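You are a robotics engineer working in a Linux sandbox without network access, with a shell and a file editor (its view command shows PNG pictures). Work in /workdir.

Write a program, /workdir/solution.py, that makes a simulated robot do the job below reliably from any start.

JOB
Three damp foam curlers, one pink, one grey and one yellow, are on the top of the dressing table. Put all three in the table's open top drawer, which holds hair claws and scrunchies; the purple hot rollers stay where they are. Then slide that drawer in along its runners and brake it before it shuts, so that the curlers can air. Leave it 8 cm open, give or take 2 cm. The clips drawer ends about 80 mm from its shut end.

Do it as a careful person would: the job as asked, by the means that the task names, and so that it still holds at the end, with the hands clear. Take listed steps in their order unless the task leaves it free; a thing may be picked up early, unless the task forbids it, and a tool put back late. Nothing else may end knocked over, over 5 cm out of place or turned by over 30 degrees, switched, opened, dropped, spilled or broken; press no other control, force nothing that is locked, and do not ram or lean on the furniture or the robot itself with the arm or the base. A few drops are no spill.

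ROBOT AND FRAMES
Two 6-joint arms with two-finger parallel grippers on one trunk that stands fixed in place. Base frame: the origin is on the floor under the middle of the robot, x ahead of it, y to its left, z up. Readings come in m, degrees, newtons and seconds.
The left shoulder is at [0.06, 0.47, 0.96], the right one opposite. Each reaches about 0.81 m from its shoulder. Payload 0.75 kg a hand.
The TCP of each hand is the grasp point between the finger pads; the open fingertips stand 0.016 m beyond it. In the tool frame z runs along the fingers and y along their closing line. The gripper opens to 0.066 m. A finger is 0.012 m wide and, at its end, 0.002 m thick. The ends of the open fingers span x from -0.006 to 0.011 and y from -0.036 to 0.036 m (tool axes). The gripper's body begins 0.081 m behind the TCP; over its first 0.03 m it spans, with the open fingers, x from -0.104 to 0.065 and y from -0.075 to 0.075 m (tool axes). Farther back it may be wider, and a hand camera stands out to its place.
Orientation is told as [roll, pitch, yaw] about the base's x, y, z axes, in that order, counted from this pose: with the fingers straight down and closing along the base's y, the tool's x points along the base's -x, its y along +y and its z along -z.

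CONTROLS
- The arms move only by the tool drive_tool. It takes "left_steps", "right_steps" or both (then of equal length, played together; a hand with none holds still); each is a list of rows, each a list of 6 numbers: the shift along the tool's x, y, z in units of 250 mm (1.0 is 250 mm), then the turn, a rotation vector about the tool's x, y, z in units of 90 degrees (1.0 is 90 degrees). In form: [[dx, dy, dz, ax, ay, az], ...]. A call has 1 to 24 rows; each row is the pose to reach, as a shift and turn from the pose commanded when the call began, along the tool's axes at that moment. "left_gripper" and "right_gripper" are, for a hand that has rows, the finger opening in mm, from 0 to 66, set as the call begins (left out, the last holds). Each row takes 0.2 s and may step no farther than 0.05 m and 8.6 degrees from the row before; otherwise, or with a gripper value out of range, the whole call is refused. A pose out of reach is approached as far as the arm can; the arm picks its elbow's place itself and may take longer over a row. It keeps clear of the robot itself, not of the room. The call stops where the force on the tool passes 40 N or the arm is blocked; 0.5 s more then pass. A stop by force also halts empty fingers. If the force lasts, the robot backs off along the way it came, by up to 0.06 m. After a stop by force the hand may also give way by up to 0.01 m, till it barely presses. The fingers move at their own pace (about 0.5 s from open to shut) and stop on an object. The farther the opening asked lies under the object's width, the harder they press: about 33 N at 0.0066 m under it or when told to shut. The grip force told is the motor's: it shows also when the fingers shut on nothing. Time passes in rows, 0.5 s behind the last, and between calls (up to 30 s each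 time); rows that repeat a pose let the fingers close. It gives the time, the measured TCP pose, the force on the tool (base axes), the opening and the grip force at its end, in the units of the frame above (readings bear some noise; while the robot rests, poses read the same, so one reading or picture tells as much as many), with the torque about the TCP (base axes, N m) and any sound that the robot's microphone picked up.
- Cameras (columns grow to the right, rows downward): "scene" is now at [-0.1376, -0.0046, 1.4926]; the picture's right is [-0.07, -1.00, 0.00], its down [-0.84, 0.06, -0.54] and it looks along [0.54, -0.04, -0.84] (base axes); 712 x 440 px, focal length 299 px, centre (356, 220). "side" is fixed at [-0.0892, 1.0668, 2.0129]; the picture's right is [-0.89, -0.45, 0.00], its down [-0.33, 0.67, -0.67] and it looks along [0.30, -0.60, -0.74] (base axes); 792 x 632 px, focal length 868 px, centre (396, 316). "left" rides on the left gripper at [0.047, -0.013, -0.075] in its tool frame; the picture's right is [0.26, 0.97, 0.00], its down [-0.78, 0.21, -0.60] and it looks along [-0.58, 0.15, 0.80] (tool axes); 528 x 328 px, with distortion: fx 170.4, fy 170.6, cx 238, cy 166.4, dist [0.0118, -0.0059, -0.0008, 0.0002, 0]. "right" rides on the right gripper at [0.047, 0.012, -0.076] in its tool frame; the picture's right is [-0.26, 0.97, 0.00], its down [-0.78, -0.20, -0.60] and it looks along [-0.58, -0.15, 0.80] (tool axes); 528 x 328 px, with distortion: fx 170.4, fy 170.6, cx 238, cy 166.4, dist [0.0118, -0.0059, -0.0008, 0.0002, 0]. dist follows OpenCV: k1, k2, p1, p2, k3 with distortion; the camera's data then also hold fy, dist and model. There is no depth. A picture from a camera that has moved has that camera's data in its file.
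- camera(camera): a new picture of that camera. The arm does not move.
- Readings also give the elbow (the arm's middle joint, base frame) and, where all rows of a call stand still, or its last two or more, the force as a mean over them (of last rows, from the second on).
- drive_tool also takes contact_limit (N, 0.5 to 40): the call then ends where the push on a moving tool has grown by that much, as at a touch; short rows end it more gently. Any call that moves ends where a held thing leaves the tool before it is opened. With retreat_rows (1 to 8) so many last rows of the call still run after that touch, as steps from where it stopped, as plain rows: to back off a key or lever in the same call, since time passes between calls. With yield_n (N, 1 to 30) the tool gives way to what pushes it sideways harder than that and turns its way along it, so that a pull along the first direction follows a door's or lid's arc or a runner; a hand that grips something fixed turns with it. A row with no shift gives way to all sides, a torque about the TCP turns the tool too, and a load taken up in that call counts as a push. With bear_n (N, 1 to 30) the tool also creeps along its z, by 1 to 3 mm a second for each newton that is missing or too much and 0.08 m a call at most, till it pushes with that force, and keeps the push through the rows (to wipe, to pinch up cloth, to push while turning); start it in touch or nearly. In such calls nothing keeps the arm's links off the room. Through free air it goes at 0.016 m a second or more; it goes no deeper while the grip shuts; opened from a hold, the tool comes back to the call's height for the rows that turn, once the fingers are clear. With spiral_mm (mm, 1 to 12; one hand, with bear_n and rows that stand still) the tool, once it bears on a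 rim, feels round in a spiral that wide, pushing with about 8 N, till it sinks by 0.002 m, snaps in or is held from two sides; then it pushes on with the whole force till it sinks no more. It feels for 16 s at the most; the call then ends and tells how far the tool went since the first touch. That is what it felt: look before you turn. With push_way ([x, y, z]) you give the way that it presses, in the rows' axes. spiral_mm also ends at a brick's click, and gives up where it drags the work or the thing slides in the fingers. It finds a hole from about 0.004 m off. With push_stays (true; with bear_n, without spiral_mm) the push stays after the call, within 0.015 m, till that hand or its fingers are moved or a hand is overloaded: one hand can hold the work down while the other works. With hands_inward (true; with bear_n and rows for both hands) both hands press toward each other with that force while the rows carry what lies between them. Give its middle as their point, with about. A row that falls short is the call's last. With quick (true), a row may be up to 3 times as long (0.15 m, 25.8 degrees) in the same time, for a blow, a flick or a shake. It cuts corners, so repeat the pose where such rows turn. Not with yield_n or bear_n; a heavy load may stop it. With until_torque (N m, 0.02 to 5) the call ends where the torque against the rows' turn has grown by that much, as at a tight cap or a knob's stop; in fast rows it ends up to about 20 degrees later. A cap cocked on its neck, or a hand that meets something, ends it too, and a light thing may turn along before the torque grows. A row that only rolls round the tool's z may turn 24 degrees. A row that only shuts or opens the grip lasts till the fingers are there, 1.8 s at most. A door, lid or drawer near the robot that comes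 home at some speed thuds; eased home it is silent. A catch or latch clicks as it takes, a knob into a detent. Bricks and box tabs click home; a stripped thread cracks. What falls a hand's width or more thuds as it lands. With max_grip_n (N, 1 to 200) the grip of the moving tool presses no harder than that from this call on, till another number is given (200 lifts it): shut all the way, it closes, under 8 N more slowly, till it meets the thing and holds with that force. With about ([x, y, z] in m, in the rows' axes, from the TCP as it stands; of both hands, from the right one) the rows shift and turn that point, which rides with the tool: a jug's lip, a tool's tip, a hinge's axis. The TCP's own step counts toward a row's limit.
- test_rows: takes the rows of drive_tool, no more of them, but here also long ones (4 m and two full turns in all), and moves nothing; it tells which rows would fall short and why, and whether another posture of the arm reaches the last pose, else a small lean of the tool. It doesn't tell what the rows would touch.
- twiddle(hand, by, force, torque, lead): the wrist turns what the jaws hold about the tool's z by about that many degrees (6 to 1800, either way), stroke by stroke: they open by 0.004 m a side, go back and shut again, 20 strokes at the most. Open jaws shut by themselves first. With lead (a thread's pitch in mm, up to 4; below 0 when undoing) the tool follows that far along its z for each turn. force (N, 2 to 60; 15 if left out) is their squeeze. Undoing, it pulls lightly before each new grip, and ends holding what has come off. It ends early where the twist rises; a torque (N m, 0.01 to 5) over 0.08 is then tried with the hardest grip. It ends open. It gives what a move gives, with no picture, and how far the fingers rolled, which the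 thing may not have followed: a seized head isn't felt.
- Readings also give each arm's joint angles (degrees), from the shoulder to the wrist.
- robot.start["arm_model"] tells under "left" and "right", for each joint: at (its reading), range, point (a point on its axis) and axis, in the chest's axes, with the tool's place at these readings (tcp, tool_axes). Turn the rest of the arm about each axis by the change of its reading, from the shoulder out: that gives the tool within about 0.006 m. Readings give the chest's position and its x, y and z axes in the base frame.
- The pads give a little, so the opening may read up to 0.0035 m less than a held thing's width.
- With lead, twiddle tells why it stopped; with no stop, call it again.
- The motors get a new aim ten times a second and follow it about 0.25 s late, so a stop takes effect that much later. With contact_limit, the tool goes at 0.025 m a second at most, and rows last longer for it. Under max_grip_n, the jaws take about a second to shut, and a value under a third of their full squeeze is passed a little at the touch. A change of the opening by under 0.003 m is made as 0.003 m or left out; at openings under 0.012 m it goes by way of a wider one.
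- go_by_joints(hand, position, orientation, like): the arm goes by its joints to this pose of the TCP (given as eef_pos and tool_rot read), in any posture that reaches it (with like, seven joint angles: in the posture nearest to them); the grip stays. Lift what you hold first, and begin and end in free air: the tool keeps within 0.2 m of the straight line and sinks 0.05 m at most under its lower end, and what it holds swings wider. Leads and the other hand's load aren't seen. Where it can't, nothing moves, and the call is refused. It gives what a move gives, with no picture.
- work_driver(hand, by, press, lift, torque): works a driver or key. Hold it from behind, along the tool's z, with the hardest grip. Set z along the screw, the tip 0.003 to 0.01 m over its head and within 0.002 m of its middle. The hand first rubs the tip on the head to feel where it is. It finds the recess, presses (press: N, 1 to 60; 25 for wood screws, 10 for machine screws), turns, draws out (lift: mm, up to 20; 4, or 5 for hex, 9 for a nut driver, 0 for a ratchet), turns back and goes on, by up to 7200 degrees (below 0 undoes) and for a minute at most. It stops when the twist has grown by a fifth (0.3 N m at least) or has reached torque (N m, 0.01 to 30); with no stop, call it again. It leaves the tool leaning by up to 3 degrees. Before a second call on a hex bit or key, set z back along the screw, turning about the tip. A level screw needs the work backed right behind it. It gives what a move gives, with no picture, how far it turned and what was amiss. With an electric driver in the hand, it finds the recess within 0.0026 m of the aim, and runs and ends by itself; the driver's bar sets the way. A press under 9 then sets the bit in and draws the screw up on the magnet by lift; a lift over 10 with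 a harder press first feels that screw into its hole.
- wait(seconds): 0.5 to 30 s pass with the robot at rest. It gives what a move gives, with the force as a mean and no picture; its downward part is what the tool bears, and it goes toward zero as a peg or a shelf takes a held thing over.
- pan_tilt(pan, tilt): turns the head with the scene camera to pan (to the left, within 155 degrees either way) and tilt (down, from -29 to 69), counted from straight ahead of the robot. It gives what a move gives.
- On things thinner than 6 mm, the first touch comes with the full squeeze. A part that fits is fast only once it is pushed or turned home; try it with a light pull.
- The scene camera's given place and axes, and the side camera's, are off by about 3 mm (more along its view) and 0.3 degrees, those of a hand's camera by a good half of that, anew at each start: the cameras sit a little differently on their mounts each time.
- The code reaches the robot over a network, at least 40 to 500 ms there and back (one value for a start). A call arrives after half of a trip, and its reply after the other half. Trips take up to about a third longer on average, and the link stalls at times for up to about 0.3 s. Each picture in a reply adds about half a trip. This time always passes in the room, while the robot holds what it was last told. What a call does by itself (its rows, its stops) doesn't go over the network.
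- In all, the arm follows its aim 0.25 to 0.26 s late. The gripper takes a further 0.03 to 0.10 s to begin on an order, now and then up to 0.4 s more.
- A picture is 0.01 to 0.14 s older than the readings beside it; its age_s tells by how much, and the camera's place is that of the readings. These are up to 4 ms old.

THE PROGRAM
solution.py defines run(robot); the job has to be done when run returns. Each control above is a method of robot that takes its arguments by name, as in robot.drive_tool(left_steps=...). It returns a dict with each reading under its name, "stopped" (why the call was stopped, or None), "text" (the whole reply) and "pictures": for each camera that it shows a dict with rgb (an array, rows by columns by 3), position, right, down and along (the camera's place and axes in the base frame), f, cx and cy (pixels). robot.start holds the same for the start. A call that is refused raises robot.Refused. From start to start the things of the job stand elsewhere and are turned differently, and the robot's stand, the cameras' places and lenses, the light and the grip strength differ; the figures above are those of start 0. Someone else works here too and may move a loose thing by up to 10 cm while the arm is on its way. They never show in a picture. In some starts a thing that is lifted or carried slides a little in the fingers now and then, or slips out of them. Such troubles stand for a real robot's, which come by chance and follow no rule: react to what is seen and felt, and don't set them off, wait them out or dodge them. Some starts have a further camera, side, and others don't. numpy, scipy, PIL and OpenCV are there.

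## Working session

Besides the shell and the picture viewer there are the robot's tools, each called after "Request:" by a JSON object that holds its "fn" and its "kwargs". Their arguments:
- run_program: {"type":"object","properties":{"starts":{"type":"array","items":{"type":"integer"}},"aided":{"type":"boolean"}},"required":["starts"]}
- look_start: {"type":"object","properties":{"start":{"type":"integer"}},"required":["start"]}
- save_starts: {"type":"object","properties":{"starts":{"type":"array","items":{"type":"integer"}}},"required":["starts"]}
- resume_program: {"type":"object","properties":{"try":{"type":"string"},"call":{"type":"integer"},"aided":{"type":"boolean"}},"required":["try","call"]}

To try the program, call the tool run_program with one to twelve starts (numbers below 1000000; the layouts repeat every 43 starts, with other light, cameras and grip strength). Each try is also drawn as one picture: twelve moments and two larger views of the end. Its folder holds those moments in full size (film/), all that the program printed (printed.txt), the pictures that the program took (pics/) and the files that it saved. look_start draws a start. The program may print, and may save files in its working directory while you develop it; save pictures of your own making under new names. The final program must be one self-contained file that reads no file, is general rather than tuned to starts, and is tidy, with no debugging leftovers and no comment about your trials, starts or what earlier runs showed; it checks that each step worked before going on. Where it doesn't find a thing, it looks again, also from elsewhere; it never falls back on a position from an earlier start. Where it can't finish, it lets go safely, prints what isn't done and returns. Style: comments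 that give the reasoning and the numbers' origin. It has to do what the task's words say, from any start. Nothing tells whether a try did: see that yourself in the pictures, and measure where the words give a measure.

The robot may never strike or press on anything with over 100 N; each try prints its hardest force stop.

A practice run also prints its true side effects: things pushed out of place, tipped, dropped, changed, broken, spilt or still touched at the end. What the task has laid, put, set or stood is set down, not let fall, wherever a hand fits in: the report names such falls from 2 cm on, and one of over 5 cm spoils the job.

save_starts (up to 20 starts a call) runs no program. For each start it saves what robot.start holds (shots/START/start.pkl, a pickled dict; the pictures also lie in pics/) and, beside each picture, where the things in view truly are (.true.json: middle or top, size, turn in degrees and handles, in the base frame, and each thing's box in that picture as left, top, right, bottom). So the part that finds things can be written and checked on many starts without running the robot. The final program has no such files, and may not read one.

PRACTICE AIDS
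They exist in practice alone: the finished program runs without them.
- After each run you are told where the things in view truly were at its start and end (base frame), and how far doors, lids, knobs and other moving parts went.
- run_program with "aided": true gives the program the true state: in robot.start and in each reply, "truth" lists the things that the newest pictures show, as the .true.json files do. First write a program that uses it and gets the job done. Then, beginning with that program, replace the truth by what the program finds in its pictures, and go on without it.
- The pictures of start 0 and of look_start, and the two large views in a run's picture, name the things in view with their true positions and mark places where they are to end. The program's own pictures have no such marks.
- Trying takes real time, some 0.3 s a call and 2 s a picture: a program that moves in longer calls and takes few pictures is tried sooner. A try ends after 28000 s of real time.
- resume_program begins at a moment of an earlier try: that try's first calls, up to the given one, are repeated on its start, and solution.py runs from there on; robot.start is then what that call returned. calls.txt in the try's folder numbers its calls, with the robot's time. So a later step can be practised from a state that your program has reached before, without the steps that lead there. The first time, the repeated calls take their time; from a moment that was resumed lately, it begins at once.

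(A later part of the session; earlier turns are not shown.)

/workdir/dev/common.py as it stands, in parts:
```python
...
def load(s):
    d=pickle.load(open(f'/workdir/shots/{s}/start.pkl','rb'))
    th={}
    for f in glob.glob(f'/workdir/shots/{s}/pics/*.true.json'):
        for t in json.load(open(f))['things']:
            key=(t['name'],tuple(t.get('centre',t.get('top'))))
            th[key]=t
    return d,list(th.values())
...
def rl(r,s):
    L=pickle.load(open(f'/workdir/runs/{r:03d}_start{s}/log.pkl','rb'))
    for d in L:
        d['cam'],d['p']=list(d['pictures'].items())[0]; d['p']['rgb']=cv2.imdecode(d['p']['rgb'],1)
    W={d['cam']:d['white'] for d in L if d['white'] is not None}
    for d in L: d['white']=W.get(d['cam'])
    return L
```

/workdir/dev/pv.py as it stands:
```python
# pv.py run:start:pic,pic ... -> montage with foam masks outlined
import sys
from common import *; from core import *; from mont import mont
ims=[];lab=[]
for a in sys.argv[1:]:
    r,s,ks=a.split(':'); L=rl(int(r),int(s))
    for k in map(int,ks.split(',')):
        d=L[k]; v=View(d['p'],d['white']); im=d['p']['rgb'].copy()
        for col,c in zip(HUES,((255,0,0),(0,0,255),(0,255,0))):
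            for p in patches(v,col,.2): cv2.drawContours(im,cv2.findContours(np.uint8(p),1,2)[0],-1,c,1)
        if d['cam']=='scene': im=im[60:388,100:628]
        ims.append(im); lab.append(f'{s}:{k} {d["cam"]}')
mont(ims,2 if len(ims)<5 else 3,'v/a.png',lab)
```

Request:
{"fn": "run_program", "kwargs": {"starts": [77,69,9,23,4,33], "aided": true}}

```text
start 77: the program ran to its end; ended at 400 s after 244 calls; force stops 0; side effects: none; picture: runs/017_start77/film.png
truly, at the start (base frame, m): foam curler middle [0.594, 0.149, 0.891], turned 171.0 degrees; clips drawer top [0.601, -0.098, 0.665], turned -90.0 degrees; foam curler middle [0.588, 0.271, 0.891], turned 173.0 degrees; foam curler middle [0.684, 0.35, 0.891], turned 92.0 degrees; clips drawer middle [0.533, -0.098, 0.699], slid to 0.21 (shut 0.0, open 0.385); makeup brush middle [0.592, 0.011, 0.866], turned -90.0 degrees; nail polish cap middle [0.622, -0.168, 0.902], turned -90.0 degrees; nail polish bottle middle [0.622, -0.168, 0.879], turned -90.0 degrees; hair claw jaw middle [0.389, 0.066, 0.68], turned to -0.0 degrees (shut 0.0, open 42.0); hair claw middle [0.407, 0.064, 0.688], turned -94.0 degrees; scrunchie middle [0.416, -0.024, 0.675], turned -92.0 degrees; scrunchie middle [0.414, -0.126, 0.675], turned -86.0 degrees; hair claw jaw middle [0.448, 0.065, 0.68], turned to -0.0 degrees (shut 0.0, open 42.0); hair claw middle [0.466, 0.065, 0.688], turned -88.0 degrees
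truly, at the end (base frame, m): foam curler middle [0.611, -0.146, 0.696], turned -23.0 degrees; foam curler middle [0.609, -0.087, 0.696], turned 126.0 degrees; foam curler middle [0.608, 0.003, 0.696], turned -71.0 degrees; clips drawer middle [0.669, -0.098, 0.699], slid to 0.0742 (shut 0.0, open 0.385); hairbrush middle [0.599, -0.568, 0.88], turned -87.0 degrees; hot roller middle [0.631, 0.582, 0.891], turned -90.0 degrees; hot roller middle [0.631, 0.652, 0.891], turned -90.0 degrees
truly, parts that move: clips drawer slides from 0 (shut) to 385 (open) mm: 210 at the start, 74.2 to 210 on the way, 74.2 at the end; hair claw jaw turns from 0 (shut) to 42 (open) degrees: -0 at the start, -0 to -0 on the way, -0 at the end; hair claw jaw turns from 0 (shut) to 42 (open) degrees: -0 at the start, -0 to -0 on the way, -0 at the end; battery cover turns from 0 (shut) to 100 (open) degrees: -0 at the start, -0 to -0 on the way, -0 at the end; mirror light key slides from 0 (shut) to 2 (open) mm: -0 at the start, -0 to -0 on the way, -0 at the end; makeup mirror head turns from 0 (shut) to 40 (open) degrees: 0 at the start, 0 to 0 on the way, 0 at the end; hair claw jaw turns from 0 (shut) to 42 (open) degrees: -0 at the start, -0 to -0 on the way, -0 at the end; hair claw jaw turns from 0 (shut) to 42 (open) degrees: -0 at the start, -0 to -0 on the way, -0 at the end
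Trying again: experiment.
Trying again: experiment.
Done: the curlers are in the drawer, 74 mm open.

start 69: the program ran to its end; ended at 396 s after 225 calls; force stops 0; side effects: none; picture: runs/017_start69/film.png
truly, at the start (base frame, m): foam curler middle [0.592, 0.225, 0.891], turned 155.0 degrees; clips drawer top [0.57, -0.145, 0.665], turned -93.0 degrees; foam curler middle [0.633, 0.365, 0.891], turned -95.0 degrees; foam curler middle [0.689, 0.209, 0.891], turned 4.0 degrees; clips drawer middle [0.501, -0.141, 0.699], slid to 0.21 (shut 0.0, open 0.385); makeup brush middle [0.566, -0.036, 0.866], turned -93.0 degrees; nail polish cap middle [0.587, -0.216, 0.902], turned -93.0 degrees; hot roller middle [0.641, 0.673, 0.891], turned -93.0 degrees; powder compact lid middle [0.637, 0.803, 0.875], turned to -0.0 degrees (shut 0.0, open 125.0); nail polish bottle middle [0.587, -0.216, 0.879], turned -93.0 degrees; powder compact middle [0.637, 0.803, 0.866], turned -79.0 degrees; hot roller middle [0.637, 0.603, 0.891], turned -93.0 degrees; scrunchie middle [0.388, -0.061, 0.675], turned -95.0 degrees; hot roller middle [0.634, 0.533, 0.891], turned -93.0 degrees; scrunchie middle [0.381, -0.163, 0.675], turned -89.0 degrees; hair claw middle [0.384, 0.027, 0.688], turned -97.0 degrees
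truly, at the end (base frame, m): 
truly, parts that move: clips drawer slides from 0 (shut) to 385 (open) mm: 210 at the start, 78.4 to 210 on the way, 78.4 at the end; powder compact lid turns from 0 (shut) to 125 (open) degrees: -0 at the start, -0 to -0 on the way, -0 at the end; hair claw jaw turns from 0 (shut) to 42 (open) degrees: -0 at the start, -0 to -0 on the way, -0 at the end; battery cover turns from 0 (shut) to 100 (open) degrees: -0 at the start, -0 to -0 on the way, -0 at the end; mirror light key slides from 0 (shut) to 2 (open) mm: -0 at the start, -0 to -0 on the way, -0 at the end; makeup mirror head turns from 0 (shut) to 40 (open) degrees: 0 at the start, 0 to 0 on the way, 0 at the end; hair claw jaw turns from 0 (shut) to 42 (open) degrees: -0 at the start, -0 to -0 on the way, -0 at the end; hair claw jaw turns from 0 (shut) to 42 (open) degrees: -0 at the start, -0 to -0 on the way, -0 at the end
Trying again: experiment.
Trying again: experiment.
Done: the curlers are in the drawer, 77 mm open.

start 9: the program ran to its end; ended at 337 s after 217 calls; force stops 0; side effects: none; picture: runs/017_start9/film.png
truly, at the start (base frame, m): foam curler middle [0.548, 0.307, 0.891], turned -19.0 degrees; clips drawer top [0.58, -0.022, 0.665], turned -83.0 degrees; foam curler middle [0.535, 0.36, 0.891], turned -94.0 degrees; foam curler middle [0.693, 0.303, 0.891], turned -164.0 degrees; clips drawer middle [0.512, -0.03, 0.699], slid to 0.21 (shut 0.0, open 0.385); hot roller middle [0.514, 0.796, 0.891], turned -83.0 degrees; hot roller middle [0.522, 0.727, 0.891], turned -83.0 degrees; powder compact lid middle [0.489, 0.924, 0.875], turned to -0.0 degrees (shut 0.0, open 125.0); hot roller middle [0.53, 0.657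, 0.891], turned -83.0 degrees; powder compact middle [0.489, 0.924, 0.866], turned -69.0 degrees; nail polish cap middle [0.609, -0.089, 0.902], turned -83.0 degrees; makeup brush middle [0.558, 0.085, 0.866], turned -83.0 degrees; nail polish bottle middle [0.609, -0.089, 0.879], turned -83.0 degrees; rechargeable battery middle [0.516, 0.524, 0.867], turned -83.0 degrees; scrunchie middle [0.397, -0.071, 0.675], turned -80.0 degrees; hot roller switch middle [0.641, 0.7, 0.897], turned to -8.0 degrees (shut -8.0, open 8.0)
truly, at the end (base frame, m): foam curler middle [0.577, -0.031, 0.696], turned -110.0 degrees; foam curler middle [0.578, 0.016, 0.696], turned -145.0 degrees; foam curler middle [0.585, -0.083, 0.696], turned -110.0 degrees; clips drawer middle [0.641, -0.015, 0.699], slid to 0.0797 (shut 0.0, open 0.385); hot roller middle [0.53, 0.657, 0.891], turned -83.0 degrees; rechargeable battery middle [0.516, 0.524, 0.867], turned -83.0 degrees; hot roller middle [0.522, 0.727, 0.891], turned -83.0 degrees; hot roller middle [0.514, 0.796, 0.891], turned -83.0 degrees; lipstick cap middle [0.605, 0.535, 0.911], turned -83.0 degrees; lipstick middle [0.605, 0.535, 0.875], turned -83.0 degrees
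truly, parts that move: clips drawer slides from 0 (shut) to 385 (open) mm: 210 at the start, 79.7 to 210 on the way, 79.7 at the end; powder compact lid turns from 0 (shut) to 125 (open) degrees: -0 at the start, -0 to -0 on the way, -0 at the end; hot roller switch turns from -8 (shut) to 8 (open) degrees: -8 at the start, -8 to -8 on the way, -8 at the end; mirror light key slides from 0 (shut) to 2 (open) mm: -0 at the start, -0 to -0 on the way, -0 at the end; battery cover turns from 0 (shut) to 100 (open) degrees: -0 at the start, -0 to -0 on the way, -0 at the end; makeup mirror head turns from 0 (shut) to 40 (open) degrees: 0 at the start, 0 to 0 on the way, 0 at the end; hair dryer switch slides from 0 (shut) to 16 (open) mm: -0 at the start, -0 to -0 on the way, -0 at the end; hair claw jaw turns from 0 (shut) to 42 (open) degrees: -0 at the start, -0 to -0 on the way, -0 at the end
Trying again: the grey curler is not before the left hand.
Trying again: experiment.
Trying again: experiment.
Done: the curlers are in the drawer, 78 mm open.

start 23: the program ran to its end; ended at 593 s after 345 calls; force stops 1, the hardest at 40 N; side effects: none; picture: runs/017_start23/film.png
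truly, at the start (base frame, m): foam curler middle [0.57, 0.179, 0.891], turned -83.0 degrees; clips drawer top [0.565, -0.107, 0.665], turned -97.0 degrees; foam curler middle [0.684, 0.306, 0.891], turned 88.0 degrees; foam curler middle [0.729, 0.365, 0.891], turned 76.0 degrees; clips drawer middle [0.497, -0.098, 0.699], slid to 0.21 (shut 0.0, open 0.385); nail polish cap middle [0.577, -0.179, 0.902], turned -97.0 degrees; nail polish bottle middle [0.577, -0.179, 0.879], turned -97.0 degrees; makeup brush middle [0.569, 0.002, 0.866], turned -97.0 degrees; scrunchie middle [0.376, -0.112, 0.675], turned -93.0 degrees; hair claw jaw middle [0.382, -0.224, 0.68], turned to -0.0 degrees (shut 0.0, open 42.0); scrunchie middle [0.39, -0.011, 0.675], turned -99.0 degrees; hair claw middle [0.4, -0.229, 0.688], turned -105.0 degrees; hair claw jaw middle [0.374, 0.081, 0.68], turned to -0.0 degrees (shut 0.0, open 42.0); hair claw middle [0.392, 0.078, 0.688], turned -101.0 degrees; hair claw jaw middle [0.432, 0.073, 0.68], turned to -0.0 degrees (shut 0.0, open 42.0)
truly, at the end (base frame, m): 
truly, parts that move: clips drawer slides from 0 (shut) to 385 (open) mm: 210 at the start, 210 to 210.4 on the way, 210.4 at the end; hair claw jaw turns from 0 (shut) to 42 (open) degrees: -0 at the start, -0 to -0 on the way, -0 at the end; hair claw jaw turns from 0 (shut) to 42 (open) degrees: -0 at the start, -0 to -0 on the way, -0 at the end; hair claw jaw turns from 0 (shut) to 42 (open) degrees: -0 at the start, -0 to -0 on the way, -0 at the end; wax warmer dial turns from 0 (shut) to 180 (open) degrees: 0 at the start, 0 to 0 on the way, 0 at the end; hair dryer switch slides from 0 (shut) to 16 (open) mm: -0 at the start, -0 to -0 on the way, -0 at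 the end; mirror light key slides from 0 (shut) to 2 (open) mm: -0 at the start, -0 to -0 on the way, -0 at the end; hair claw jaw turns from 0 (shut) to 42 (open) degrees: -0 at the start, -0 to -0 on the way, -0 at the end
Trying again: experiment.
Trying again: the pink curler is no longer where it was seen.
Trying again: the pink curler is no longer where it was seen.
Trying again: the left arm was stopped in row 7 (left hand): the force on the tool passed its limit at 40 N (the readings are from after the stop); the commanded pose is now the measured one.
Trying again: experiment.
Trying again: the grey curler is not before the left hand.
Trying again: the left hand does not get round the grey curler.
Trying again: the right hand is not on the curler.
Trying again: the hand does not get down into the drawer.
Giving up: not all curlers could be taken from the top.
Not done: the grey curler is not seen in the drawer; the drawer does not stand 8 cm open.

start 4: the program ran to its end; ended at 140 s after 92 calls; force stops 0; side effects: none; picture: runs/017_start4/film.png
truly, at the start (base frame, m): foam curler middle [0.691, 0.125, 0.891], turned 147.0 degrees; clips drawer top [0.567, -0.221, 0.665], turned -84.0 degrees; foam curler middle [0.552, 0.212, 0.891], turned 176.0 degrees; foam curler middle [0.586, 0.135, 0.891], turned 106.0 degrees; clips drawer middle [0.498, -0.229, 0.699], slid to 0.21 (shut 0.0, open 0.385); powder compact lid middle [0.483, 0.725, 0.875], turned to -0.0 degrees (shut 0.0, open 125.0); powder compact middle [0.483, 0.725, 0.866], turned -70.0 degrees; hot roller middle [0.507, 0.597, 0.891], turned -84.0 degrees; hot roller middle [0.515, 0.527, 0.891], turned -84.0 degrees; nail polish cap middle [0.595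, -0.289, 0.902], turned -84.0 degrees; steamer key middle [0.616, 0.778, 0.922], slid to -0.0 (shut 0.0, open 0.002); makeup brush middle [0.546, -0.114, 0.866], turned -84.0 degrees; hot roller middle [0.522, 0.458, 0.891], turned -84.0 degrees; nail polish bottle middle [0.595, -0.289, 0.879], turned -84.0 degrees; hot roller switch middle [0.633, 0.5, 0.897], turned to -8.0 degrees (shut -8.0, open 8.0); facial steamer middle [0.692, 0.809, 0.973], turned -84.0 degrees
truly, at the end (base frame, m): foam curler middle [0.691, 0.125, 0.891], turned 147.0 degrees; clips drawer top [0.567, -0.221, 0.665], turned -84.0 degrees; foam curler middle [0.525, 0.223, 0.875], turned 71.0 degrees; foam curler middle [0.651, 0.184, 0.891], turned 106.0 degrees; clips drawer middle [0.498, -0.229, 0.699], slid to 0.21 (shut 0.0, open 0.385); hot roller middle [0.507, 0.597, 0.891], turned -84.0 degrees; hot roller middle [0.515, 0.527, 0.891], turned -84.0 degrees; powder compact lid middle [0.483, 0.725, 0.875], turned to -0.0 degrees (shut 0.0, open 125.0); powder compact middle [0.483, 0.725, 0.866], turned -70.0 degrees; hot roller middle [0.522, 0.458, 0.891], turned -84.0 degrees; rechargeable battery middle [0.507, 0.325, 0.867], turned -84.0 degrees
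truly, parts that move: clips drawer slides from 0 (shut) to 385 (open) mm: 210 at the start, 210 to 210 on the way, 210 at the end; powder compact lid turns from 0 (shut) to 125 (open) degrees: -0 at the start, -0 to -0 on the way, -0 at the end; steamer key slides from 0 (shut) to 2 (open) mm: -0 at the start, -0 to -0 on the way, -0 at the end; hot roller switch turns from -8 (shut) to 8 (open) degrees: -8 at the start, -8 to -8 on the way, -8 at the end; hair claw jaw turns from 0 (shut) to 42 (open) degrees: -0 at the start, -0 to -0 on the way, -0 at the end; battery cover turns from 0 (shut) to 100 (open) degrees: -0 at the start, -0 to -0 on the way, -0 at the end; mirror light key slides from 0 (shut) to 2 (open) mm: -0 at the start, -0 to -0 on the way, -0 at the end; makeup mirror head turns from 0 (shut) to 40 (open) degrees: 0 at the start, 0 to 0 on the way, 0 at the end
Trying again: the grey curler is not before the left hand.
Trying again: experiment.
Trying again: the left hand does not get round the grey curler.
Trying again: the grey curler is no longer where it was seen.
Trying again: the grey curler is no longer where it was seen.
Trying again: the grey curler is no longer where it was seen.
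Trying again: the grey curler is no longer where it was seen.
Trying again: the grey curler is no longer where it was seen.
Trying again: the grey curler is no longer where it was seen.
Trying again: the grey curler is no longer where it was seen.
Giving up: not all curlers could be taken from the top.
Not done: the pink curler is not seen in the drawer; the grey curler is not seen in the drawer; the yellow curler is not seen in the drawer; the drawer does not stand 8 cm open.

start 33: the program ran to its end; ended at 256 s after 171 calls; force stops 1, the hardest at 40 N; side effects: none; picture: runs/017_start33/film.png
truly, at the start (base frame, m): foam curler middle [0.389, 0.568, 0.891], turned 120.0 degrees; clips drawer top [0.55, 0.286, 0.665], turned -51.0 degrees; foam curler middle [0.31, 0.722, 0.891], turned 46.0 degrees; foam curler middle [0.489, 0.621, 0.891], turned 139.0 degrees; clips drawer middle [0.497, 0.243, 0.699], slid to 0.21 (shut 0.0, open 0.385); makeup brush middle [0.475, 0.365, 0.866], turned -51.0 degrees; hair dryer middle [0.627, 0.514, 0.885], turned 118.0 degrees; rechargeable battery middle [0.205, 0.714, 0.867], turned -51.0 degrees; lipstick cap middle [0.275, 0.771, 0.911], turned -51.0 degrees; nail polish cap middle [0.611, 0.245, 0.902], turned -51.0 degrees; hair dryer switch middle [0.658, 0.47, 0.911], slid to -0.0 (shut 0.0, open 0.016)
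truly, at the end (base frame, m): foam curler middle [0.547, 0.312, 0.68], turned 45.0 degrees; foam curler middle [0.502, 0.36, 0.68], turned -145.0 degrees; foam curler middle [0.581, 0.255, 0.68], turned -128.0 degrees; clips drawer middle [0.602, 0.328, 0.699], slid to 0.0752 (shut 0.0, open 0.385); lipstick cap middle [0.275, 0.771, 0.911], turned -51.0 degrees; rechargeable battery middle [0.205, 0.714, 0.867], turned -51.0 degrees; lipstick middle [0.275, 0.771, 0.875], turned -51.0 degrees; hot roller middle [0.146, 0.834, 0.891], turned -51.0 degrees; makeup mirror head middle [0.512, 0.847, 1.06], turned to 0.0 degrees (shut 0.0, open 40.0); battery cover middle [0.454, 0.801, 0.894], turned to -0.0 degrees (shut 0.0, open 100.0); mirror light key middle [0.5, 0.763, 0.878], slid to -0.0 (shut 0.0, open 0.002); hot roller middle [0.102, 0.889, 0.891], turned -51.0 degrees; hot roller switch middle [0.216, 0.93, 0.897], turned to -8.0 degrees (shut -8.0, open 8.0); lighted makeup mirror middle [0.487, 0.827, 0.945], turned -51.0 degrees; makeup brush middle [0.475, 0.365, 0.866], turned -51.0 degrees; hair dryer middle [0.627, 0.514, 0.885], turned 118.0 degrees
truly, parts that move: clips drawer slides from 0 (shut) to 385 (open) mm: 210 at the start, 75.2 to 210 on the way, 75.2 at the end; hair dryer switch slides from 0 (shut) to 16 (open) mm: -0 at the start, -0 to -0 on the way, -0 at the end; makeup mirror head turns from 0 (shut) to 40 (open) degrees: 0 at the start, 0 to 0 on the way, 0 at the end; battery cover turns from 0 (shut) to 100 (open) degrees: -0 at the start, -0 to -0 on the way, -0 at the end; mirror light key slides from 0 (shut) to 2 (open) mm: -0 at the start, -0 to -0 on the way, -0 at the end; hot roller switch turns from -8 (shut)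 to 8 (open) degrees: -8 at the start, -8 to -8 on the way, -8 at the end; hair claw jaw turns from 0 (shut) to 42 (open) degrees: -0 at the start, -0 to -0 on the way, -0 at the end; hair claw jaw turns from 0 (shut) to 42 (open) degrees: -0 at the start, -0 to -0 on the way, -0 at the end
Trying again: experiment.
Trying again: experiment.
Done: the curlers are in the drawer, 75 mm open.
```

```bash
cd /workdir/runs; awk '/DROPPED/{f=1} f' 017_start4/trace.txt | grep -v "plan_grasp None\|park\|find_table" | sed 's/ q \[.*\]//; s/vs true.*//' | cut -c1-135 | sed -n 1,62p
```

```text
=== DROPPED
49.8 l _pk<stow_curlers at [ 91 438 977] err [41.9  4.3 15.9] 5deg F [-2 -5 -8] op 0.0661 
  [pic 9 scene] 
     find_resting pink [227.3 329.8 890.9] tilt 0 m 0.97 
     find_resting grey [192.2 393.3 891. ] tilt 0 m 0.93 
     find_resting yellow [ 67.2 445.  876.5] tilt 90 m 0.93 
     plan_grasp left pink pitch 50 swing 0 open 0.066 score 3.2 
     plan_grasp left grey pitch 35 swing 0 open 0.066 score 29.5 
     plan_grasp left yellow pitch 22 swing 34 open 0.066 score 22.8 
59.0 l approach<pick at [   7  608 1058] err [ 157.8   86.1 -157.9] 18deg F [-11   3  -5] op 0.0661 
60.2 l approach<pick at [  34  580 1043] err [ 113.1   76.2 -157.1] 14deg F [-14   5  -5] op 0.0661 
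  [pic 10 left] 
     find_resting pink 0.86 None 
     find_resting grey [199.2 373.3 890.6] tilt 2 m 0.95 tool [-158.  -109.8  237.9] [22.4  5.5] 
     find_resting yellow [ 75.3 446.6 877. ] tilt 89 m 0.96 tool [-20.7 -94.5 195. ] [-66.4 -17.7] 
62.1 l close_in<pick at [  54  556 1031] err [ 108.9   80.8 -175.2] 12deg F [-14   5  -3] op 0.0661 
  [pic 11 left] 
     find_near grey [193.7 379.8 894.7] tilt 3 m 0.94 tool [-127.2  -89.4  213. ] [25.4  6.3] 
63.8 l close_in<pick at [  77  529 1014] err [  87.1   67.2 -168.9] 10deg F [-14   6  -3] op 0.0661 
  [pic 12 left] 
     find_near grey [194.1 381.5 894.8] tilt 3 m 0.95 tool [-100.5  -69.   187.2] [27.   7.1] 
65.4 l close_in<pick at [103 504 995] err [  69.2   58.  -152.4] 8deg F [-15   7  -2] op 0.0661 
  [pic 13 left] 
     find_near grey [194.9 382.6 894.1] tilt 4 m 0.94 tool [-75.  -56.4 157.4] [28.3  7.9] 
66.8 l close_in<pick at [119 486 980] err [  57.6   49.7 -127.2] 6deg F [-16   6  -2] op 0.0661 
  [pic 14 left] 
     find_near grey [195.7 382.4 893.5] tilt 4 m 0.95 tool [-60.  -47.3 135.2] [29.4  7.2] 
68.0 l close_in<pick at [127 475 976] err [ 49.9  44.8 -62.9] 5deg F [-16   7  -2] op 0.0661 
  [pic 15 left] 
     find_near grey [197.2 382.4 892.1] tilt 4 m 0.95 tool [-49.5 -40.6 128.6] [32.1  7.5] 
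69.2 l close_in<pick at [138 462 967] err [ 42.2  37.9 -83.7] 5deg F [-16   8  -2] op 0.0661 
  [pic 16 left] 
     find_near grey [196.6 383.8 893. ] tilt 5 m 0.95 tool [-38.9 -33.2 112. ] [32.4  7.4] 
70.4 l close_in<pick at [149 450 959] err [ 34.   33.2 -86.7] 4deg F [-10   5   0] op 0.0661 
  [pic 17 left] 
     find_near grey [197.7 383.6 893. ] tilt 5 m 0.95 tool [-29.7 -28.9  98. ] [33.6  7.8] 
71.6 l close_in<pick at [159 441 950] err [ 29.2  30.4 -72.1] 3deg F [-17   9  -2] op 0.0661 
  [pic 18 left] 
     find_near grey [197.  383.7 892.4] tilt 6 m 0.96 tool [-22.2 -26.7  83.3] [34.3  8.1] 
72.7 l fingers (0.066,) 0.0661 0.0661 0.1 
73.4 l pick<_pk at [160 436 957] err [49.2 34.2 41.3] 3deg F [-18   9  -4] op 0.0661 
  [pic 19 scene] 
     find_resting pink [227.4 329.6 890.9] tilt 0 m 0.96 
     find_resting grey [192.4 393.2 891. ] tilt 0 m 0.94 
     find_resting yellow [ 67.4 444.7 876.5] tilt 90 m 0.93 
     plan_grasp left pink pitch 50 swing 0 open 0.066 score 3.4 
     plan_grasp left grey pitch 35 swing 0 open 0.066 score 29.5 
     plan_grasp left yellow pitch 22 swing 33 open 0.066 score 22.8 
82.4 l approach<pick at [ -11  631 1070] err [ 174.4   95.5 -183.6] 20deg F [-12   3  -5] op 0.0661 
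83.4 l approach<pick at [   0  617 1064] err [ 141.3   89.7 -201.8] 18deg F [-12   3  -5] op 0.0661 
  [pic 20 left] 
     find_resting pink 0.86 None 
     find_resting grey 0.86 None 
  [pic 21 scene] 
     find_resting pink [227.4 329.8 890.9] tilt 0 m 0.97 
     find_resting grey [192.4 393.3 891. ] tilt 0 m 0.94 
     find_resting yellow [ 67.5 445.  876.5] tilt 90 m 0.93 
     plan_grasp left pink pitch 50 swing -0 open 0.066 score 3.4 
     plan_grasp left grey pitch 35 swing 0 open 0.066 score 29.5 
     plan_grasp left yellow pitch 22 swing 34 open 0.066 score 22.8 
90.7 l approach<pick at [   0  621 1069] err [ 162.9   93.4 -174.7] 18deg F [-13   4  -6] op 0.0661 
91.8 l approach<pick at [  18  602 1059] err [ 124.4   86.6 -183.8] 16deg F [-12   4  -6] op 0.0661 
```

```bash
cd /workdir/runs; awk '/DROPPED/{f=1} f' 017_start23/trace.txt | grep -v "plan_grasp None\|park\|find_table" | sed 's/vs true.*//' | cut -c1-150 > /tmp/t; sed -n 1,24p /tmp/t; echo ...; grep -B3 -A1 "row 7" 017_start23/trace.txt | cut -c1-170
```

```text
=== DROPPED
47.1 l _pk<stow_curlers at [ 29 292 989] err [28.4 -0.7 11.6] 3deg F [ 1  0 -7] op 0.066 q [ 23  19  98  83  17 -92] 
  [pic 7 scene] 
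     find_resting pink [  5.9 315.3 876.5] tilt 90 m 0.96 
     find_resting grey [172.  493.7 890.9] tilt 0 m 0.90 
     find_resting yellow [132.  429.4 891. ] tilt 0 m 0.93 
     plan_grasp left pink pitch 32 swing -30 open 0.066 score 30.0 
     plan_grasp left grey pitch 45 swing 30 open 0.066 score 6.3 
     plan_grasp left yellow pitch 30 swing -0 open 0.066 score 29.8 
57.8 l approach<pick at [ -33  369 1014] err [9.6 2.8 1. ] 2deg F [-16   6  -4] op 0.066 q [ 15  13  86  24  59 -50] 
59.0 l approach<pick at [-25 360 965] err [-7.8  3.6 -3.6] 1deg F [1 0 6] op 0.066 q [ 16  16  92  27  48 -56] 
  [pic 8 left] 
     find_resting pink 0.86 None 
  [pic 9 scene] 
     find_resting pink [  6.6 315.6 876.5] tilt 90 m 0.98 
     find_resting grey [171.5 493.5 890.9] tilt 0 m 0.91 
     find_resting yellow [132.  429.1 891. ] tilt 0 m 0.92 
     plan_grasp left pink pitch 32 swing -30 open 0.066 score 30.0 
     plan_grasp left grey pitch 45 swing 30 open 0.066 score 7.0 
     plan_grasp left yellow pitch 30 swing -0 open 0.066 score 29.5 
69.8 l approach<pick at [ -34  369 1019] err [ 6.8  1.6 -3.4] 2deg F [-16   5  -4] op 0.066 q [ 16  12  86  22  58 -49] 
71.0 l approach<pick at [-24 361 966] err [-7.9  4.2 -4.2] 1deg F [2 0 6] op 0.066 q [ 16  16  91  27  49 -56] 
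  [pic 10 left] 
     find_resting pink 0.86 None 
...
124.9 l lower<stow at [-72  49 687] err [-3.2  4.8 -2.4] 1deg F [ 5 -3  6] op 0.018 q [ 47  65  61  44  25 -88] 
126.2 l lower<stow at [-72  49 687] err [-3.1  4.5 -2.6] 1deg F [ 0  1 11] op 0.018 q [ 47  65  61  44  26 -89] 
127.4 l fingers (0.05,) 0.049 0.066 0.1 
129.5 l stow<deliver at [-78  63 694] err [ 39.9 -14.1  34.4] 3deg F [-6  8  3] op 0.0499 q [ 47  62  65  40  27 -84] row 7 (left hand): the force on the tool passed its 
131.9 l rise<park at [-80  66 894] err [15.6 -7.2 19. ] 2deg F [ 0  0 -8] op 0.0499 q [ 47  41  63  23  48 -63] 
```

```bash
cd /workdir/runs; grep " l " 017_start4/trace.txt | awk '$1>40 && $1<84' | cut -c1-170; grep -n "^ *3[0-9]\b\|^ *4[0-5]\b" 017_start4/calls.txt | cut -c1-200 | head -20; cd ../dev; python3 - <<'E'
from common import *
L=rl(17,4); print(L[11]['text'][:1500]); print(L[11]['left_joint angles'])
d,_=load(4); print([(j['range']) for j in d['arm_model']['left']['joints']] if 'joints' in d['arm_model']['left'] else d['arm_model']['left'])
E
python3 pv.py 17:23:8,10
```

```text
40.1 l fingers (0,) 0.022 0.0661 6.8 
41.7 l pick<_pk at [ 88 434 953] err [ 9.7  2.  19.6] 2deg F [ 0  0 -9] op 0.0206 q [ 33  26  77 -21  55  45] 
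43.0 l pick<_pk at [  48  439 1027] err [-5.8 -2.3 -5.4] 1deg F [12 -8  0] op 0.0203 q [ 36  15  80 -21  60  45] 
44.8 l _pk<stow_curlers at [ 79 435 986] err [-26.1  -4.4 -25.5] 10deg F [ 2 -3  0] op 0.0203 q [ 30  11 108 -74   7  82] 
47.2 l _pk<stow_curlers at [ 89 432 927] err [-17.   -1.5  -9.7] 4deg F [ 0 -6  5] op 0.0203 q [  28   20  113 -175   17  172] 
48.4 l fingers (0.066,) 0.0661 0.0661 0.1 
49.8 l _pk<stow_curlers at [ 91 438 977] err [41.9  4.3 15.9] 5deg F [-2 -5 -8] op 0.0661 q [  27   13  109 -174    5  170] 
53.9 l park<survey at [-174  848 1117] err [14.1 -2.9 12.4] 6deg F [-6 -6 -9] op 0.0661 q [ -38  -22  101 -175 -103  144] 
59.0 l approach<pick at [   7  608 1058] err [ 157.8   86.1 -157.9] 18deg F [-11   3  -5] op 0.0661 q [  10   -4   97 -174  -67  173] 
60.2 l approach<pick at [  34  580 1043] err [ 113.1   76.2 -157.1] 14deg F [-14   5  -5] op 0.0661 q [  13    1   94 -174  -62  173] 
62.1 l close_in<pick at [  54  556 1031] err [ 108.9   80.8 -175.2] 12deg F [-14   5  -3] op 0.0661 q [  15    5   92 -174  -58  173] 
63.8 l close_in<pick at [  77  529 1014] err [  87.1   67.2 -168.9] 10deg F [-14   6  -3] op 0.0661 q [  17   11   88 -174  -54  173] 
65.4 l close_in<pick at [103 504 995] err [  69.2   58.  -152.4] 8deg F [-15   7  -2] op 0.0661 q [  18   17   84 -174  -51  173] 
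66.8 l close_in<pick at [119 486 980] err [  57.6   49.7 -127.2] 6deg F [-16   6  -2] op 0.0661 q [  19   21   80 -174  -49  173] 
68.0 l close_in<pick at [127 475 976] err [ 49.9  44.8 -62.9] 5deg F [-16   7  -2] op 0.0661 q [  20   23   78 -174  -48  173] 
69.2 l close_in<pick at [138 462 967] err [ 42.2  37.9 -83.7] 5deg F [-16   8  -2] op 0.0661 q [  21   26   75 -174  -47  173] 
70.4 l close_in<pick at [149 450 959] err [ 34.   33.2 -86.7] 4deg F [-10   5   0] op 0.0661 q [  21   29   72 -174  -46  173] 
71.6 l close_in<pick at [159 441 950] err [ 29.2  30.4 -72.1] 3deg F [-17   9  -2] op 0.0661 q [  22   32   69 -175  -46  173] 
72.7 l fingers (0.066,) 0.0661 0.0661 0.1 
73.4 l pick<_pk at [160 436 957] err [49.2 34.2 41.3] 3deg F [-18   9  -4] op 0.0661 q [  22   32   67 -175  -47  173] 
77.6 l park<survey at [-163  836 1117] err [  0.9 -13.7  12.5] 5deg F [ 3  0 -8] op 0.0661 q [ -34  -22  101 -175 -102  147] 
82.4 l approach<pick at [ -11  631 1070] err [ 174.4   95.5 -183.6] 20deg F [-12   3  -5] op 0.0661 q [   8   -8   99 -175  -70  173] 
83.4 l approach<pick at [   0  617 1064] err [ 141.3   89.7 -201.8] 18deg F [-12   3  -5] op 0.0661 q [  10   -6   98 -175  -68  173] 
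30:30 48.4 s drive_tool
31:31 49.8 s drive_tool
32:32 53.9 s drive_tool
33:33 54.0 s camera
34:34 59.0 s drive_tool
35:35 60.2 s drive_tool
36:36 60.2 s camera
37:37 62.1 s drive_tool
38:38 62.2 s camera
39:39 63.8 s drive_tool
40:40 63.9 s camera
41:41 65.4 s drive_tool
42:42 65.4 s camera
43:43 66.8 s drive_tool
44:44 66.9 s camera
45:45 68.0 s drive_tool
taken
[15.2, 5.5, 0.0, 92.1, -174.4, -58.6, 173.4]
{'at': [-33.96, 2.45, 0.0, 86.16, 0.0, 93.48, -33.94], 'range': [[-175.0, 175.0], [-104.0, 70.0], [0.0, 0.0], [2.0, 178.0], [-175.0, 175.0], [-105.0, 126.0], [-175.0, 175.0]], 'point': [[0.06, 0.47, -0.0481], [0.06, 0.47, 0.0], [0.06, 0.47, 0.0], [0.12, 0.5104, 0.2972], [0.2858, 0.6221, 0.302], [0.3687, 0.6779, 0.3044], [0.3655, 0.6758, 0.1998]], 'axis': [[0.0, 0.0, -1.0], [-0.5586, 0.8294, 0.0], [0.0, 0.0, 0.0], [-0.5586, 0.8294, 0.0], [-0.8292, -0.5585, -0.0242], [-0.5586, 0.8294, 0.0001], [0.0304, 0.0204, 0.9993]], 'slides': [False, False, False, False, False, False, False], 'tcp': [0.3627, 0.6739, 0.1048], 'tool_axes': [[-0.9996, -0.0008, 0.0296], [-0.0014, 0.9998, -0.0204], [-0.0296, -0.0204, -0.9994]]}
```

View /workdir/dev/v/a.png

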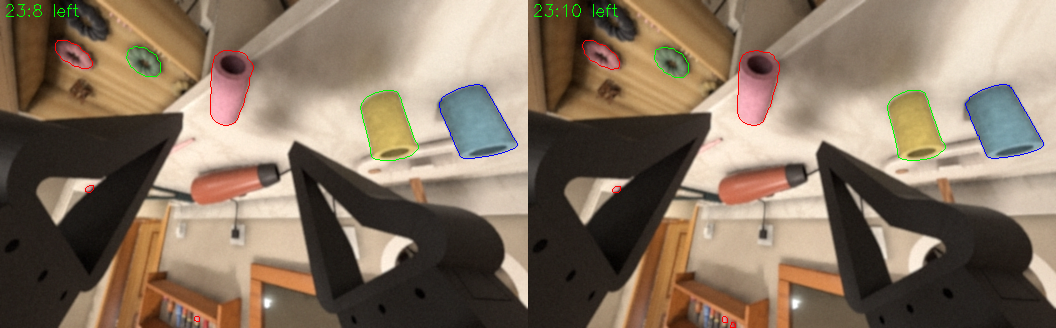

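```bash
cd /workdir/runs; awk '/DROPPED/{f++} f>1' 017_start23/trace.txt | grep -v "plan_grasp None\|park\|find_table\|pic " | sed 's/vs true.*//; s/deg F.*op/ op/; s/<[a-z_]*//' | cut -c1-130 | sed -n '3,150p' | awk 'NR<45 || /fingers|plan_|lower|SOUND|resting|line_up/'
```

```text
     find_resting grey [172.1 494.2 890.9] tilt 0 m 0.95 
     find_resting yellow [105.3 414.7 876.5] tilt 90 m 0.92 
     plan_grasp left grey pitch 50 swing 30 open 0.05 score 12.9 
     plan_grasp left yellow pitch 32 swing 10 open 0.066 score 30.0 
180.3 l approach at [  39  418 1021] err [ 4.2  5.1 -4.6] 1 op 0.066 q [ 19  21  74 -10  55  17] 
181.7 l approach at [ 50 411 967] err [-9.1 -2.3 -4.6] 1 op 0.066 q [ 19  24  79 -10  44  19] 
     find_resting grey [157.5 500.5 874.8] tilt 1 m 0.95 tool [-39.8  87.9 136.5] [32.9 -1.7] 
     find_resting yellow [ 91.6 417.4 872.7] tilt 87 m 0.97 tool [ 17.2   5.5 101.9] [-53.6   2.7] 
184.1 l close_in at [ 50 414 925] err [ 0.3 -2.3  0.3] 0 op 0.066 q [ 19  27  83 -12  38  21] 
     find_near yellow [ 94.8 421.1 869.5] tilt 87 m 0.97 tool [-7.8  6.1 71.4] [-54.6   3.7] 
186.1 l close_in at [ 68 422 885] err [7.2 1.9 4.5] 1 op 0.066 q [ 18  33  80 -11  36  20] 
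     find_near yellow [100.1 423.  868.5] tilt 89 m 0.96 tool [-18.5   0.1  31.1] [-57.6   1.7] 
187.9 l close_in at [ 87 422 875] err [-0.3 -0.1 -1.1] 0 op 0.066 q [ 17  37  75 -10  36  17] 
     find_near yellow [100.4 422.2 869.1] tilt 87 m 0.97 tool [-7.3 -0.3 12.6] [-55.5   3.8] 
193.3 l fingers (0,) 0.0205 0.066 8.4 
195.1 l pick at [ 80 425 920] err [17.   1.8 23.7] 3 op 0.0189 q [17 34 71 -8 46 16] 
196.7 l pick at [  33  414 1028] err [-6.5 -1.8 -6.3] 1 op 0.0189 q [19 18 76 -9 52 17] 
     plan_berth left [-72.4 100.1 705.4] tilt 5 score -60.8 
     plan_berth right [-72.3 -23.  712.5] tilt 0 score 49.0 
199.3 l bring_over_drawer at [  24  179 1036] err [ -6.4  -0.1 -16.6] 1 op 0.0189 q [38 30 59 -1 48  1] 
201.9 l bring_over_drawer at [-89 101 999] err [ 1.   0.9 -0.3] 1 op 0.0189 q [ 41  30  65  33  59 -59] 
203.7 l hand_over at [-88  94 984] err [12.6  0.8 10.7] 2 op 0.0189 q [  36   30   85   80   49 -102] 
208.1 r take_from at [ -75  -25 1042] err [ 2.7 -7.7 -0. ] 2 op 0.066 q [26 14 92 60 60  0] 
     find_near yellow [-85.8  77.9 986.7] tilt 61 m 0.95 tool [ -2.5  10.8 117.9] [-6.9  3.9] 
210.0 r take_from at [ -78   -7 1026] err [-5.6 -8.  10.1] 1 op 0.066 q [29 13 98 68 49 -7] 
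     find_near yellow [-85.1  76.5 984.9] tilt 61 m 0.96 tool [ 6.   6.6 93.6] [-0.9  0.6] 
211.8 r close_in at [ -89   13 1030] err [ 4.7  8.5 -8.6] 1 op 0.066 q [32 13 98 70 44 -7] 
     find_near yellow [-88.7  72.2 986.7] tilt 60 m 0.96 tool [ 1.9 -9.6 72.8] [ 0.8 -1.7] 
213.8 r close_in at [ -87   42 1004] err [-0.   1.  -0.6] 0 op 0.066 q [35 18 95 72 42 -8] 
     find_near yellow [-87.1  76.  983. ] tilt 60 m 0.96 tool [ 0.5 -3.  39.7] [-0.6 -1.3] 
215.6 r close_in at [-85  64 990] err [0.  0.9 0.3] 0 op 0.066 q [37 22 92 72 40 -8] 
     find_near yellow [-87.4  76.3 982.5] tilt 60 m 0.97 tool [ 2.2 -1.4 14.2] [-1.4 -1. ] 
221.0 r fingers (0,) 0.0198 0.0285 8.7 
222.6 l fingers (0.0233,) 0.0254 0.026 7.4 
224.8 l fingers (0.0289,) 0.0301 0.0217 7.9 
226.7 l fingers (0.066,) 0.066 0.0201 0.0 
228.5 l take_from at [-95 153 944] err [ 2.7 -1.1  2.6] 1 op 0.066 q [  30   28   96   85   53 -116] 
230.5 l hand_over at [-112  271 1047] err [ 3.8 -2.8  0.6] 1 op 0.066 q [ 23   9  89  40  68 -77] 
     plan_berth right [-72.3 -21.  711.5] tilt 0 score 49.0 
235.1 r bring_over_drawer at [ -90  -17 1005] err [-3.6  0.9 14.8] 1 op 0.0201 q [ 49  26  63 -10  83 -33] 
     find_near yellow [-86.1 -20.2 987.7] tilt 11 m 0.94 tool [ 2.5 -0.3 18.2] [2.5 1.5] 
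     plan_berth right [-72.3 -21.2 716.3] tilt 0 score 49.0 
237.4 r stow at [-74 -20 942] err [ -0.9  -3.  -22.2] 2 op 0.0201 q [ 47  27  75 -11  68 -33] 
239.6 r stow at [-71 -22 842] err [ 0.9 -0.8  1.1] 0 op 0.0201 q [ 47  35  81 -12  56 -29] 
241.3 r lower at [-70 -21 819] err [ 0.1 -1.7  0.5] 0 op 0.0201 q [ 47  37  81 -13  53 -29] 
242.9 r lower at [-72 -21 797] err [-0.1 -0.3  0.3] 0 op 0.0201 q [ 47  39  82 -13  51 -28] 
244.6 r lower at [-73 -21 775] err [0.3 1.  0.4] 0 op 0.0201 q [ 47  41  83 -14  47 -27] 
246.2 r lower at [-73 -21 752] err [0.5 1.6 0.5] 0 op 0.0201 q [ 47  44  83 -14  45 -26] 
247.9 r lower at [-76 -24 726] err [3.4 4.5 2.5] 1 op 0.0201 q [ 47  47  83 -15  43 -25] 
249.3 r lower at [-71 -20 712] err [-0.5 -1.2 -1. ] 0 op 0.0198 q [ 47  50  81 -16  41 -24] 
250.5 r fingers (0.05,) 0.066 0.0499 0.0 
     find_resting grey [151.8 495.7 871.3] tilt 2 m 0.97 tool [ 48.2 238.1 137.8] [25.5 -1.8] 
     plan_grasp left grey pitch 45 swing 30 open 0.066 score 10.5 
     find_resting grey [161.  505.  878.6] tilt 2 m 0.97 tool [ 15.7   6.4 115. ] [47.7 -0. ] 
278.0 l fingers (0.066,) 0.066 0.0499 0.1 
     find_resting grey [ 85.6 485.8 875.2] tilt 2 m 0.97 tool [105.2 202.9 119.4] [26.5 -3.2] 
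     plan_grasp left grey pitch 65 swing 30 open 0.066 score 9.9 
     find_resting grey [101.4 509.6 887.7] tilt 3 m 0.97 tool [ 13.6  14.3 118.7] [63.2  0.2] 
     plan_grasp left grey pitch 55 swing -30 open 0.066 score 2.0 
     find_resting grey [111.  498.1 878.2] tilt 3 m 0.98 tool [ 72.2   0.2 139.5] [60.  -8.8] 
314.5 l fingers (0.066,) 0.066 0.0499 0.0 
     find_resting grey [ 85.8 485.8 874.9] tilt 3 m 0.97 tool [ 98.7 203.3 118.3] [26.3 -3.3] 
     plan_grasp left grey pitch 65 swing 30 open 0.066 score 9.8 
     find_resting grey [101.5 509.8 887.1] tilt 4 m 0.97 tool [ 14.7  15.7 120.6] [62.8  0.4] 
     plan_grasp left grey pitch 60 swing -45 open 0.066 score 1.5 
     find_resting grey [121.8 500.7 890.5] tilt 3 m 0.98 tool [ 61.3   3.9 137.2] [61.  -9.1] 
350.4 l fingers (0,) 0.0186 0.0499 7.2 
     plan_berth left [-72.6  91.8 705.2] tilt 10 score -19.1 
     plan_berth right [-72.3 -68.  712.5] tilt 0 score 42.3 
366.6 r fingers (0.066,) 0.017 0.066 0.2 
384.9 r fingers (0,) 0.0146 0.0183 7.4 
386.6 l fingers (0.0181,) 0.0186 0.0192 0.1 
388.9 l fingers (0,) 0.0143 0.0177 8.2 
390.1 r fingers (0.066,) 0.0152 0.0657 0.0 
407.2 r fingers (0,) 0.0143 0.018 8.2 
408.8 l fingers (0.0178,) 0.0183 0.0192 0.1 
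```

```bash
cd /workdir/runs; awk '/^278.0/{f++} f' 017_start23/trace.txt | grep -v "plan_grasp None\|park\|find_table" | sed 's/<[a-z_]*//; s/find_near grey//; s/ op 0.06[0-9]*//' | awk '/pic /{printf "%s ",$2; next} 1' | cut -c1-150 | sed -n '1,66p'
```

```text
278.0 l fingers (0.066,) 0.066 0.0499 0.1 
279.6 l pick at [108 477 991] err [18.1  0.6 22.1] 2deg F [ 0  1 -9] q [ 18  34  62 -34  53  53] 
37 289.5 l search at [  45  276 1020] err [ 2.   2.8 -1.8] 2deg F [-25  13 -10] q [30 37 45 -2 73  0] 
38      find_resting grey [ 85.6 485.8 875.2] tilt 2 m 0.97 tool [105.2 202.9 119.4] [26.5 -3.2] 
     plan_grasp left grey pitch 65 swing 30 open 0.066 score 9.9 
293.0 l approach at [  18  442 1006] err [12.2 -7.3  6.4] 1deg F [15 -8 -2] q [ 29  15 102 -79  43 102] 
294.5 l approach at [ 15 451 948] err [-18.3   1.   -6.3] 2deg F [ 3 -1  5] q [ 28  21 108 -95  43 124] 
39      find_resting grey [101.4 509.6 887.7] tilt 3 m 0.97 tool [ 13.6  14.3 118.7] [63.2  0.2] 
296.6 l approach at [ 12 451 993] err [24.2  3.3 10.5] 3deg F [ 0  2 -9] q [ 28  15 104 -81  43 104] 
     plan_grasp left grey pitch 55 swing -30 open 0.066 score 2.0 
298.6 l approach at [  25  493 1009] err [ -0.5 -52.4  19.1] 32deg F [11 -2 -3] q [ 10   8 108 -53   6  54] 
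299.9 l approach at [  26  495 1010] err [-55.  -49.7 -18.7] 30deg F [12 -4 -3] q [  9   8 108 -44   4  44] 
40      find_resting grey [111.  498.1 878.2] tilt 3 m 0.98 tool [ 72.2   0.2 139.5] [60.  -8.8] 
301.8 l close_in at [  27  496 1010] err [-54.5 -44.7 -71.3] 29deg F [ 7 -3  0] q [  9   8 108 -32   3  31] 
41       [110.6 495.8 876.8] tilt 3 m 0.98 tool [ 74.3  -2.1 139.4] [61.2 -9.7] 
303.4 l close_in at [  27  497 1011] err [ -55.9  -41.7 -108.4] 29deg F [ 1 -2  0] q [  9   8 108 -29   2  28] 
42       [110.9 494.9 876.6] tilt 4 m 0.98 tool [ 76.1  -3.7 139.3] [ 61.7 -10.4] 
305.0 l close_in at [  27  497 1012] err [ -56.   -41.  -129.2] 29deg F [-6  0  0] q [  9   8 108 -28   2  26] 
43       [110.  494.2 876.6] tilt 4 m 0.98 tool [ 77.4  -4.1 138.3] [ 62.6 -11.2] 
306.5 l close_in at [  29  496 1013] err [ -58.3  -40.1 -128.9] 29deg F [-9  1  2] q [  9   8 108 -23   1  22] 
44       [109.3 492.1 876.2] tilt 5 m 0.98 tool [ 81.4  -5.4 136.9] [ 63.5 -12.6] 
308.1 l close_in at [  29  496 1012] err [-57.6 -38.  -73.7] 28deg F [-12   1   2] q [  8   8 108 -21   1  19] 
45       [108.2 491.7 876.8] tilt 5 m 0.98 tool [ 80.4  -6.1 135.2] [ 63.9 -13.7] 
309.7 l close_in at [  29  496 1011] err [ -56.9  -37.4 -106.8] 28deg F [-12   0   2] q [  8   8 108 -20   1  18] 
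46       [108.8 491.2 876.1] tilt 5 m 0.98 tool [ 79.9  -6.  135.1] [ 64.  -14.3] 
311.4 l close_in at [  30  495 1008] err [ -55.2  -37.2 -125.3] 28deg F [-14   2   0] q [  8   9 108 -15   1  13] 
47       [108.7 490.  876.4] tilt 5 m 0.98 tool [ 77.1  -6.7 133. ] [ 63.8 -14.4] 
313.0 l close_in at [  31  495 1008] err [ -55.   -36.1 -125. ] 28deg F [-15   3   0] q [  8   9 108 -13   1  11] 
48       [109.4 490.  876.3] tilt 5 m 0.98 tool [ 77.2  -6.2 133. ] [ 64.1 -14.5] 
314.5 l fingers (0.066,) 0.066 0.0499 0.0 
316.7 l pick at [  49  536 1018] err [0.8 0.6 0.7] 0deg F [-17  -3  -2] q [ -7  18  89  57  43 -78] 
49 325.9 l search at [  43  278 1018] err [ 5.5  4.1 -0.5] 2deg F [-25  16  -9] q [30 36 46 -1 72  0] 
50      find_resting grey [ 85.8 485.8 874.9] tilt 3 m 0.97 tool [ 98.7 203.3 118.3] [26.3 -3.3] 
     plan_grasp left grey pitch 65 swing 30 open 0.066 score 9.8 
329.4 l approach at [  20  443 1007] err [10.6 -8.1  7.9] 1deg F [15 -9 -2] q [ 28  15 101 -80  43 102] 
330.9 l approach at [ 14 449 949] err [-19.1   0.1  -8.3] 2deg F [ 2 -2  5] q [ 28  20 108 -95  43 124] 
51      find_resting grey [101.5 509.8 887.1] tilt 4 m 0.97 tool [ 14.7  15.7 120.6] [62.8  0.4] 
333.1 l approach at [ 12 451 992] err [25.4  2.7 10.6] 3deg F [ 0  0 -8] q [ 28  15 104 -81  44 103] 
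     plan_grasp left grey pitch 60 swing -45 open 0.066 score 1.5 
335.2 l approach at [  29  496 1009] err [ -9.1 -60.2  37.2] 44deg F [10 -3 -5] q [   9    8  109 -112    1  112] 
336.3 l approach at [  29  496 1008] err [-71.3 -60.1   1. ] 44deg F [11 -3 -4] q [   9    8  109 -115    1  114] 
52      find_resting grey [121.8 500.7 890.5] tilt 3 m 0.98 tool [ 61.3   3.9 137.2] [61.  -9.1] 
338.0 l close_in at [  28  496 1007] err [-56.7 -69.6 -49.9] 43deg F [ 8 -2 -4] q [   8    8  109 -116    0  115] 
53       [122.  500.8 890.7] tilt 3 m 0.98 tool [ 58.6   5.6 137.6] [60.7 -8.3] 
339.5 l close_in at [  28  496 1007] err [-56.3 -69.8 -84.9] 43deg F [ 6 -3 -3] q [   8    8  109 -116    0  115] 
54       [122.3 500.8 890.6] tilt 3 m 0.99 tool [ 58.5   5.5 137.8] [60.5 -8. ] 
343.1 l close_in at [123 500 925] err [-16.6   0.8  -8.6] 1deg F [-22  -3   1] q [  -5   43   69 -109  -50   82] 
55       [117.5 490.9 895.7] tilt 2 m 0.98 tool [ 24.3 -12.   16.2] [62.4 -3.4] 
344.9 l close_in at [120 492 915] err [-3.5  3.5 -2.3] 1deg F [5 1 4] q [  -4   43   70 -109  -49   81] 
56       [115.7 493.3 895.6] tilt 3 m 0.97 tool [19.4 -3.6  6.3] [63.2 -2.7] 
350.4 l fingers (0,) 0.0186 0.0499 7.2 
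352.3 l pick at [110 499 951] err [27.2 -2.1 16.5] 3deg F [ 0  0 -8] op 0.017 q [  -5   39   69 -115  -54   91] 
353.9 l pick at [  70  557 1027] err [-7.3  2.8 -3.2] 1deg F [21  5 -1] op 0.017 q [ -13   29   73 -116  -62   90] 
     plan_berth left [-72.6  91.8 705.2] tilt 10 score -19.1 
     plan_berth right [-72.3 -68.  712.5] tilt 0 score 42.3 
357.3 l bring_over_drawer at [  26  208 1032] err [  7.5  25.2 -22.1] 4deg F [-16  15  -7] op 0.017 q [  34   26   67 -174  -42  171] 
359.8 l bring_over_drawer at [-86 106 996] err [ 7.3  4.5 -1.2] 2deg F [-17  15  -5] op 0.017 q [  41   30   66 -147  -59  120] 
363.7 l hand_over at [-87  96 979] err [-2.1 16.8 12.2] 2deg F [ 18 -13  -4] op 0.017 q [  37   30   83 -105  -48  171] 
364.9 l hand_over at [-89  97 979] err [-17.   -0.6  11.2] 85deg F [ 18 -12  -5] op 0.017 q [  37   29   84 -104  -48  175] 
366.6 r fingers (0.066,) 0.017 0.066 0.2 
371.2 r take_from at [-209   18  959] err [-5.3 -3.1 -1. ] 1deg F [  0 -11   6] q [ 78  26 124  53 -78  80] 
57       [-130.9   72.6  979.8] tilt 78 m 0.94 tool [ 6.   9.2 96.5] [-3.9  7.2] 
373.2 r take_from at [-220   26  957] err [ 0.6 -0.4  0.7] 0deg F [  0 -12   8] q [ 81  32 118  58 -87  94] 
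58       [-132.7   72.4  978.6] tilt 78 m 0.96 tool [  1.6  -0.5 101.3] [-1.   0.3] 
375.1 r close_in at [-193   39  964] err [ 0.6  1.2 -1.7] 1deg F [ -4 -13   5] q [ 77  33 115  55 -84  94] 
59       [-132.3   73.4  978.1] tilt 78 m 0.95 tool [ 1.5 -2.6 71.3] [-0.8 -0.7] 
```

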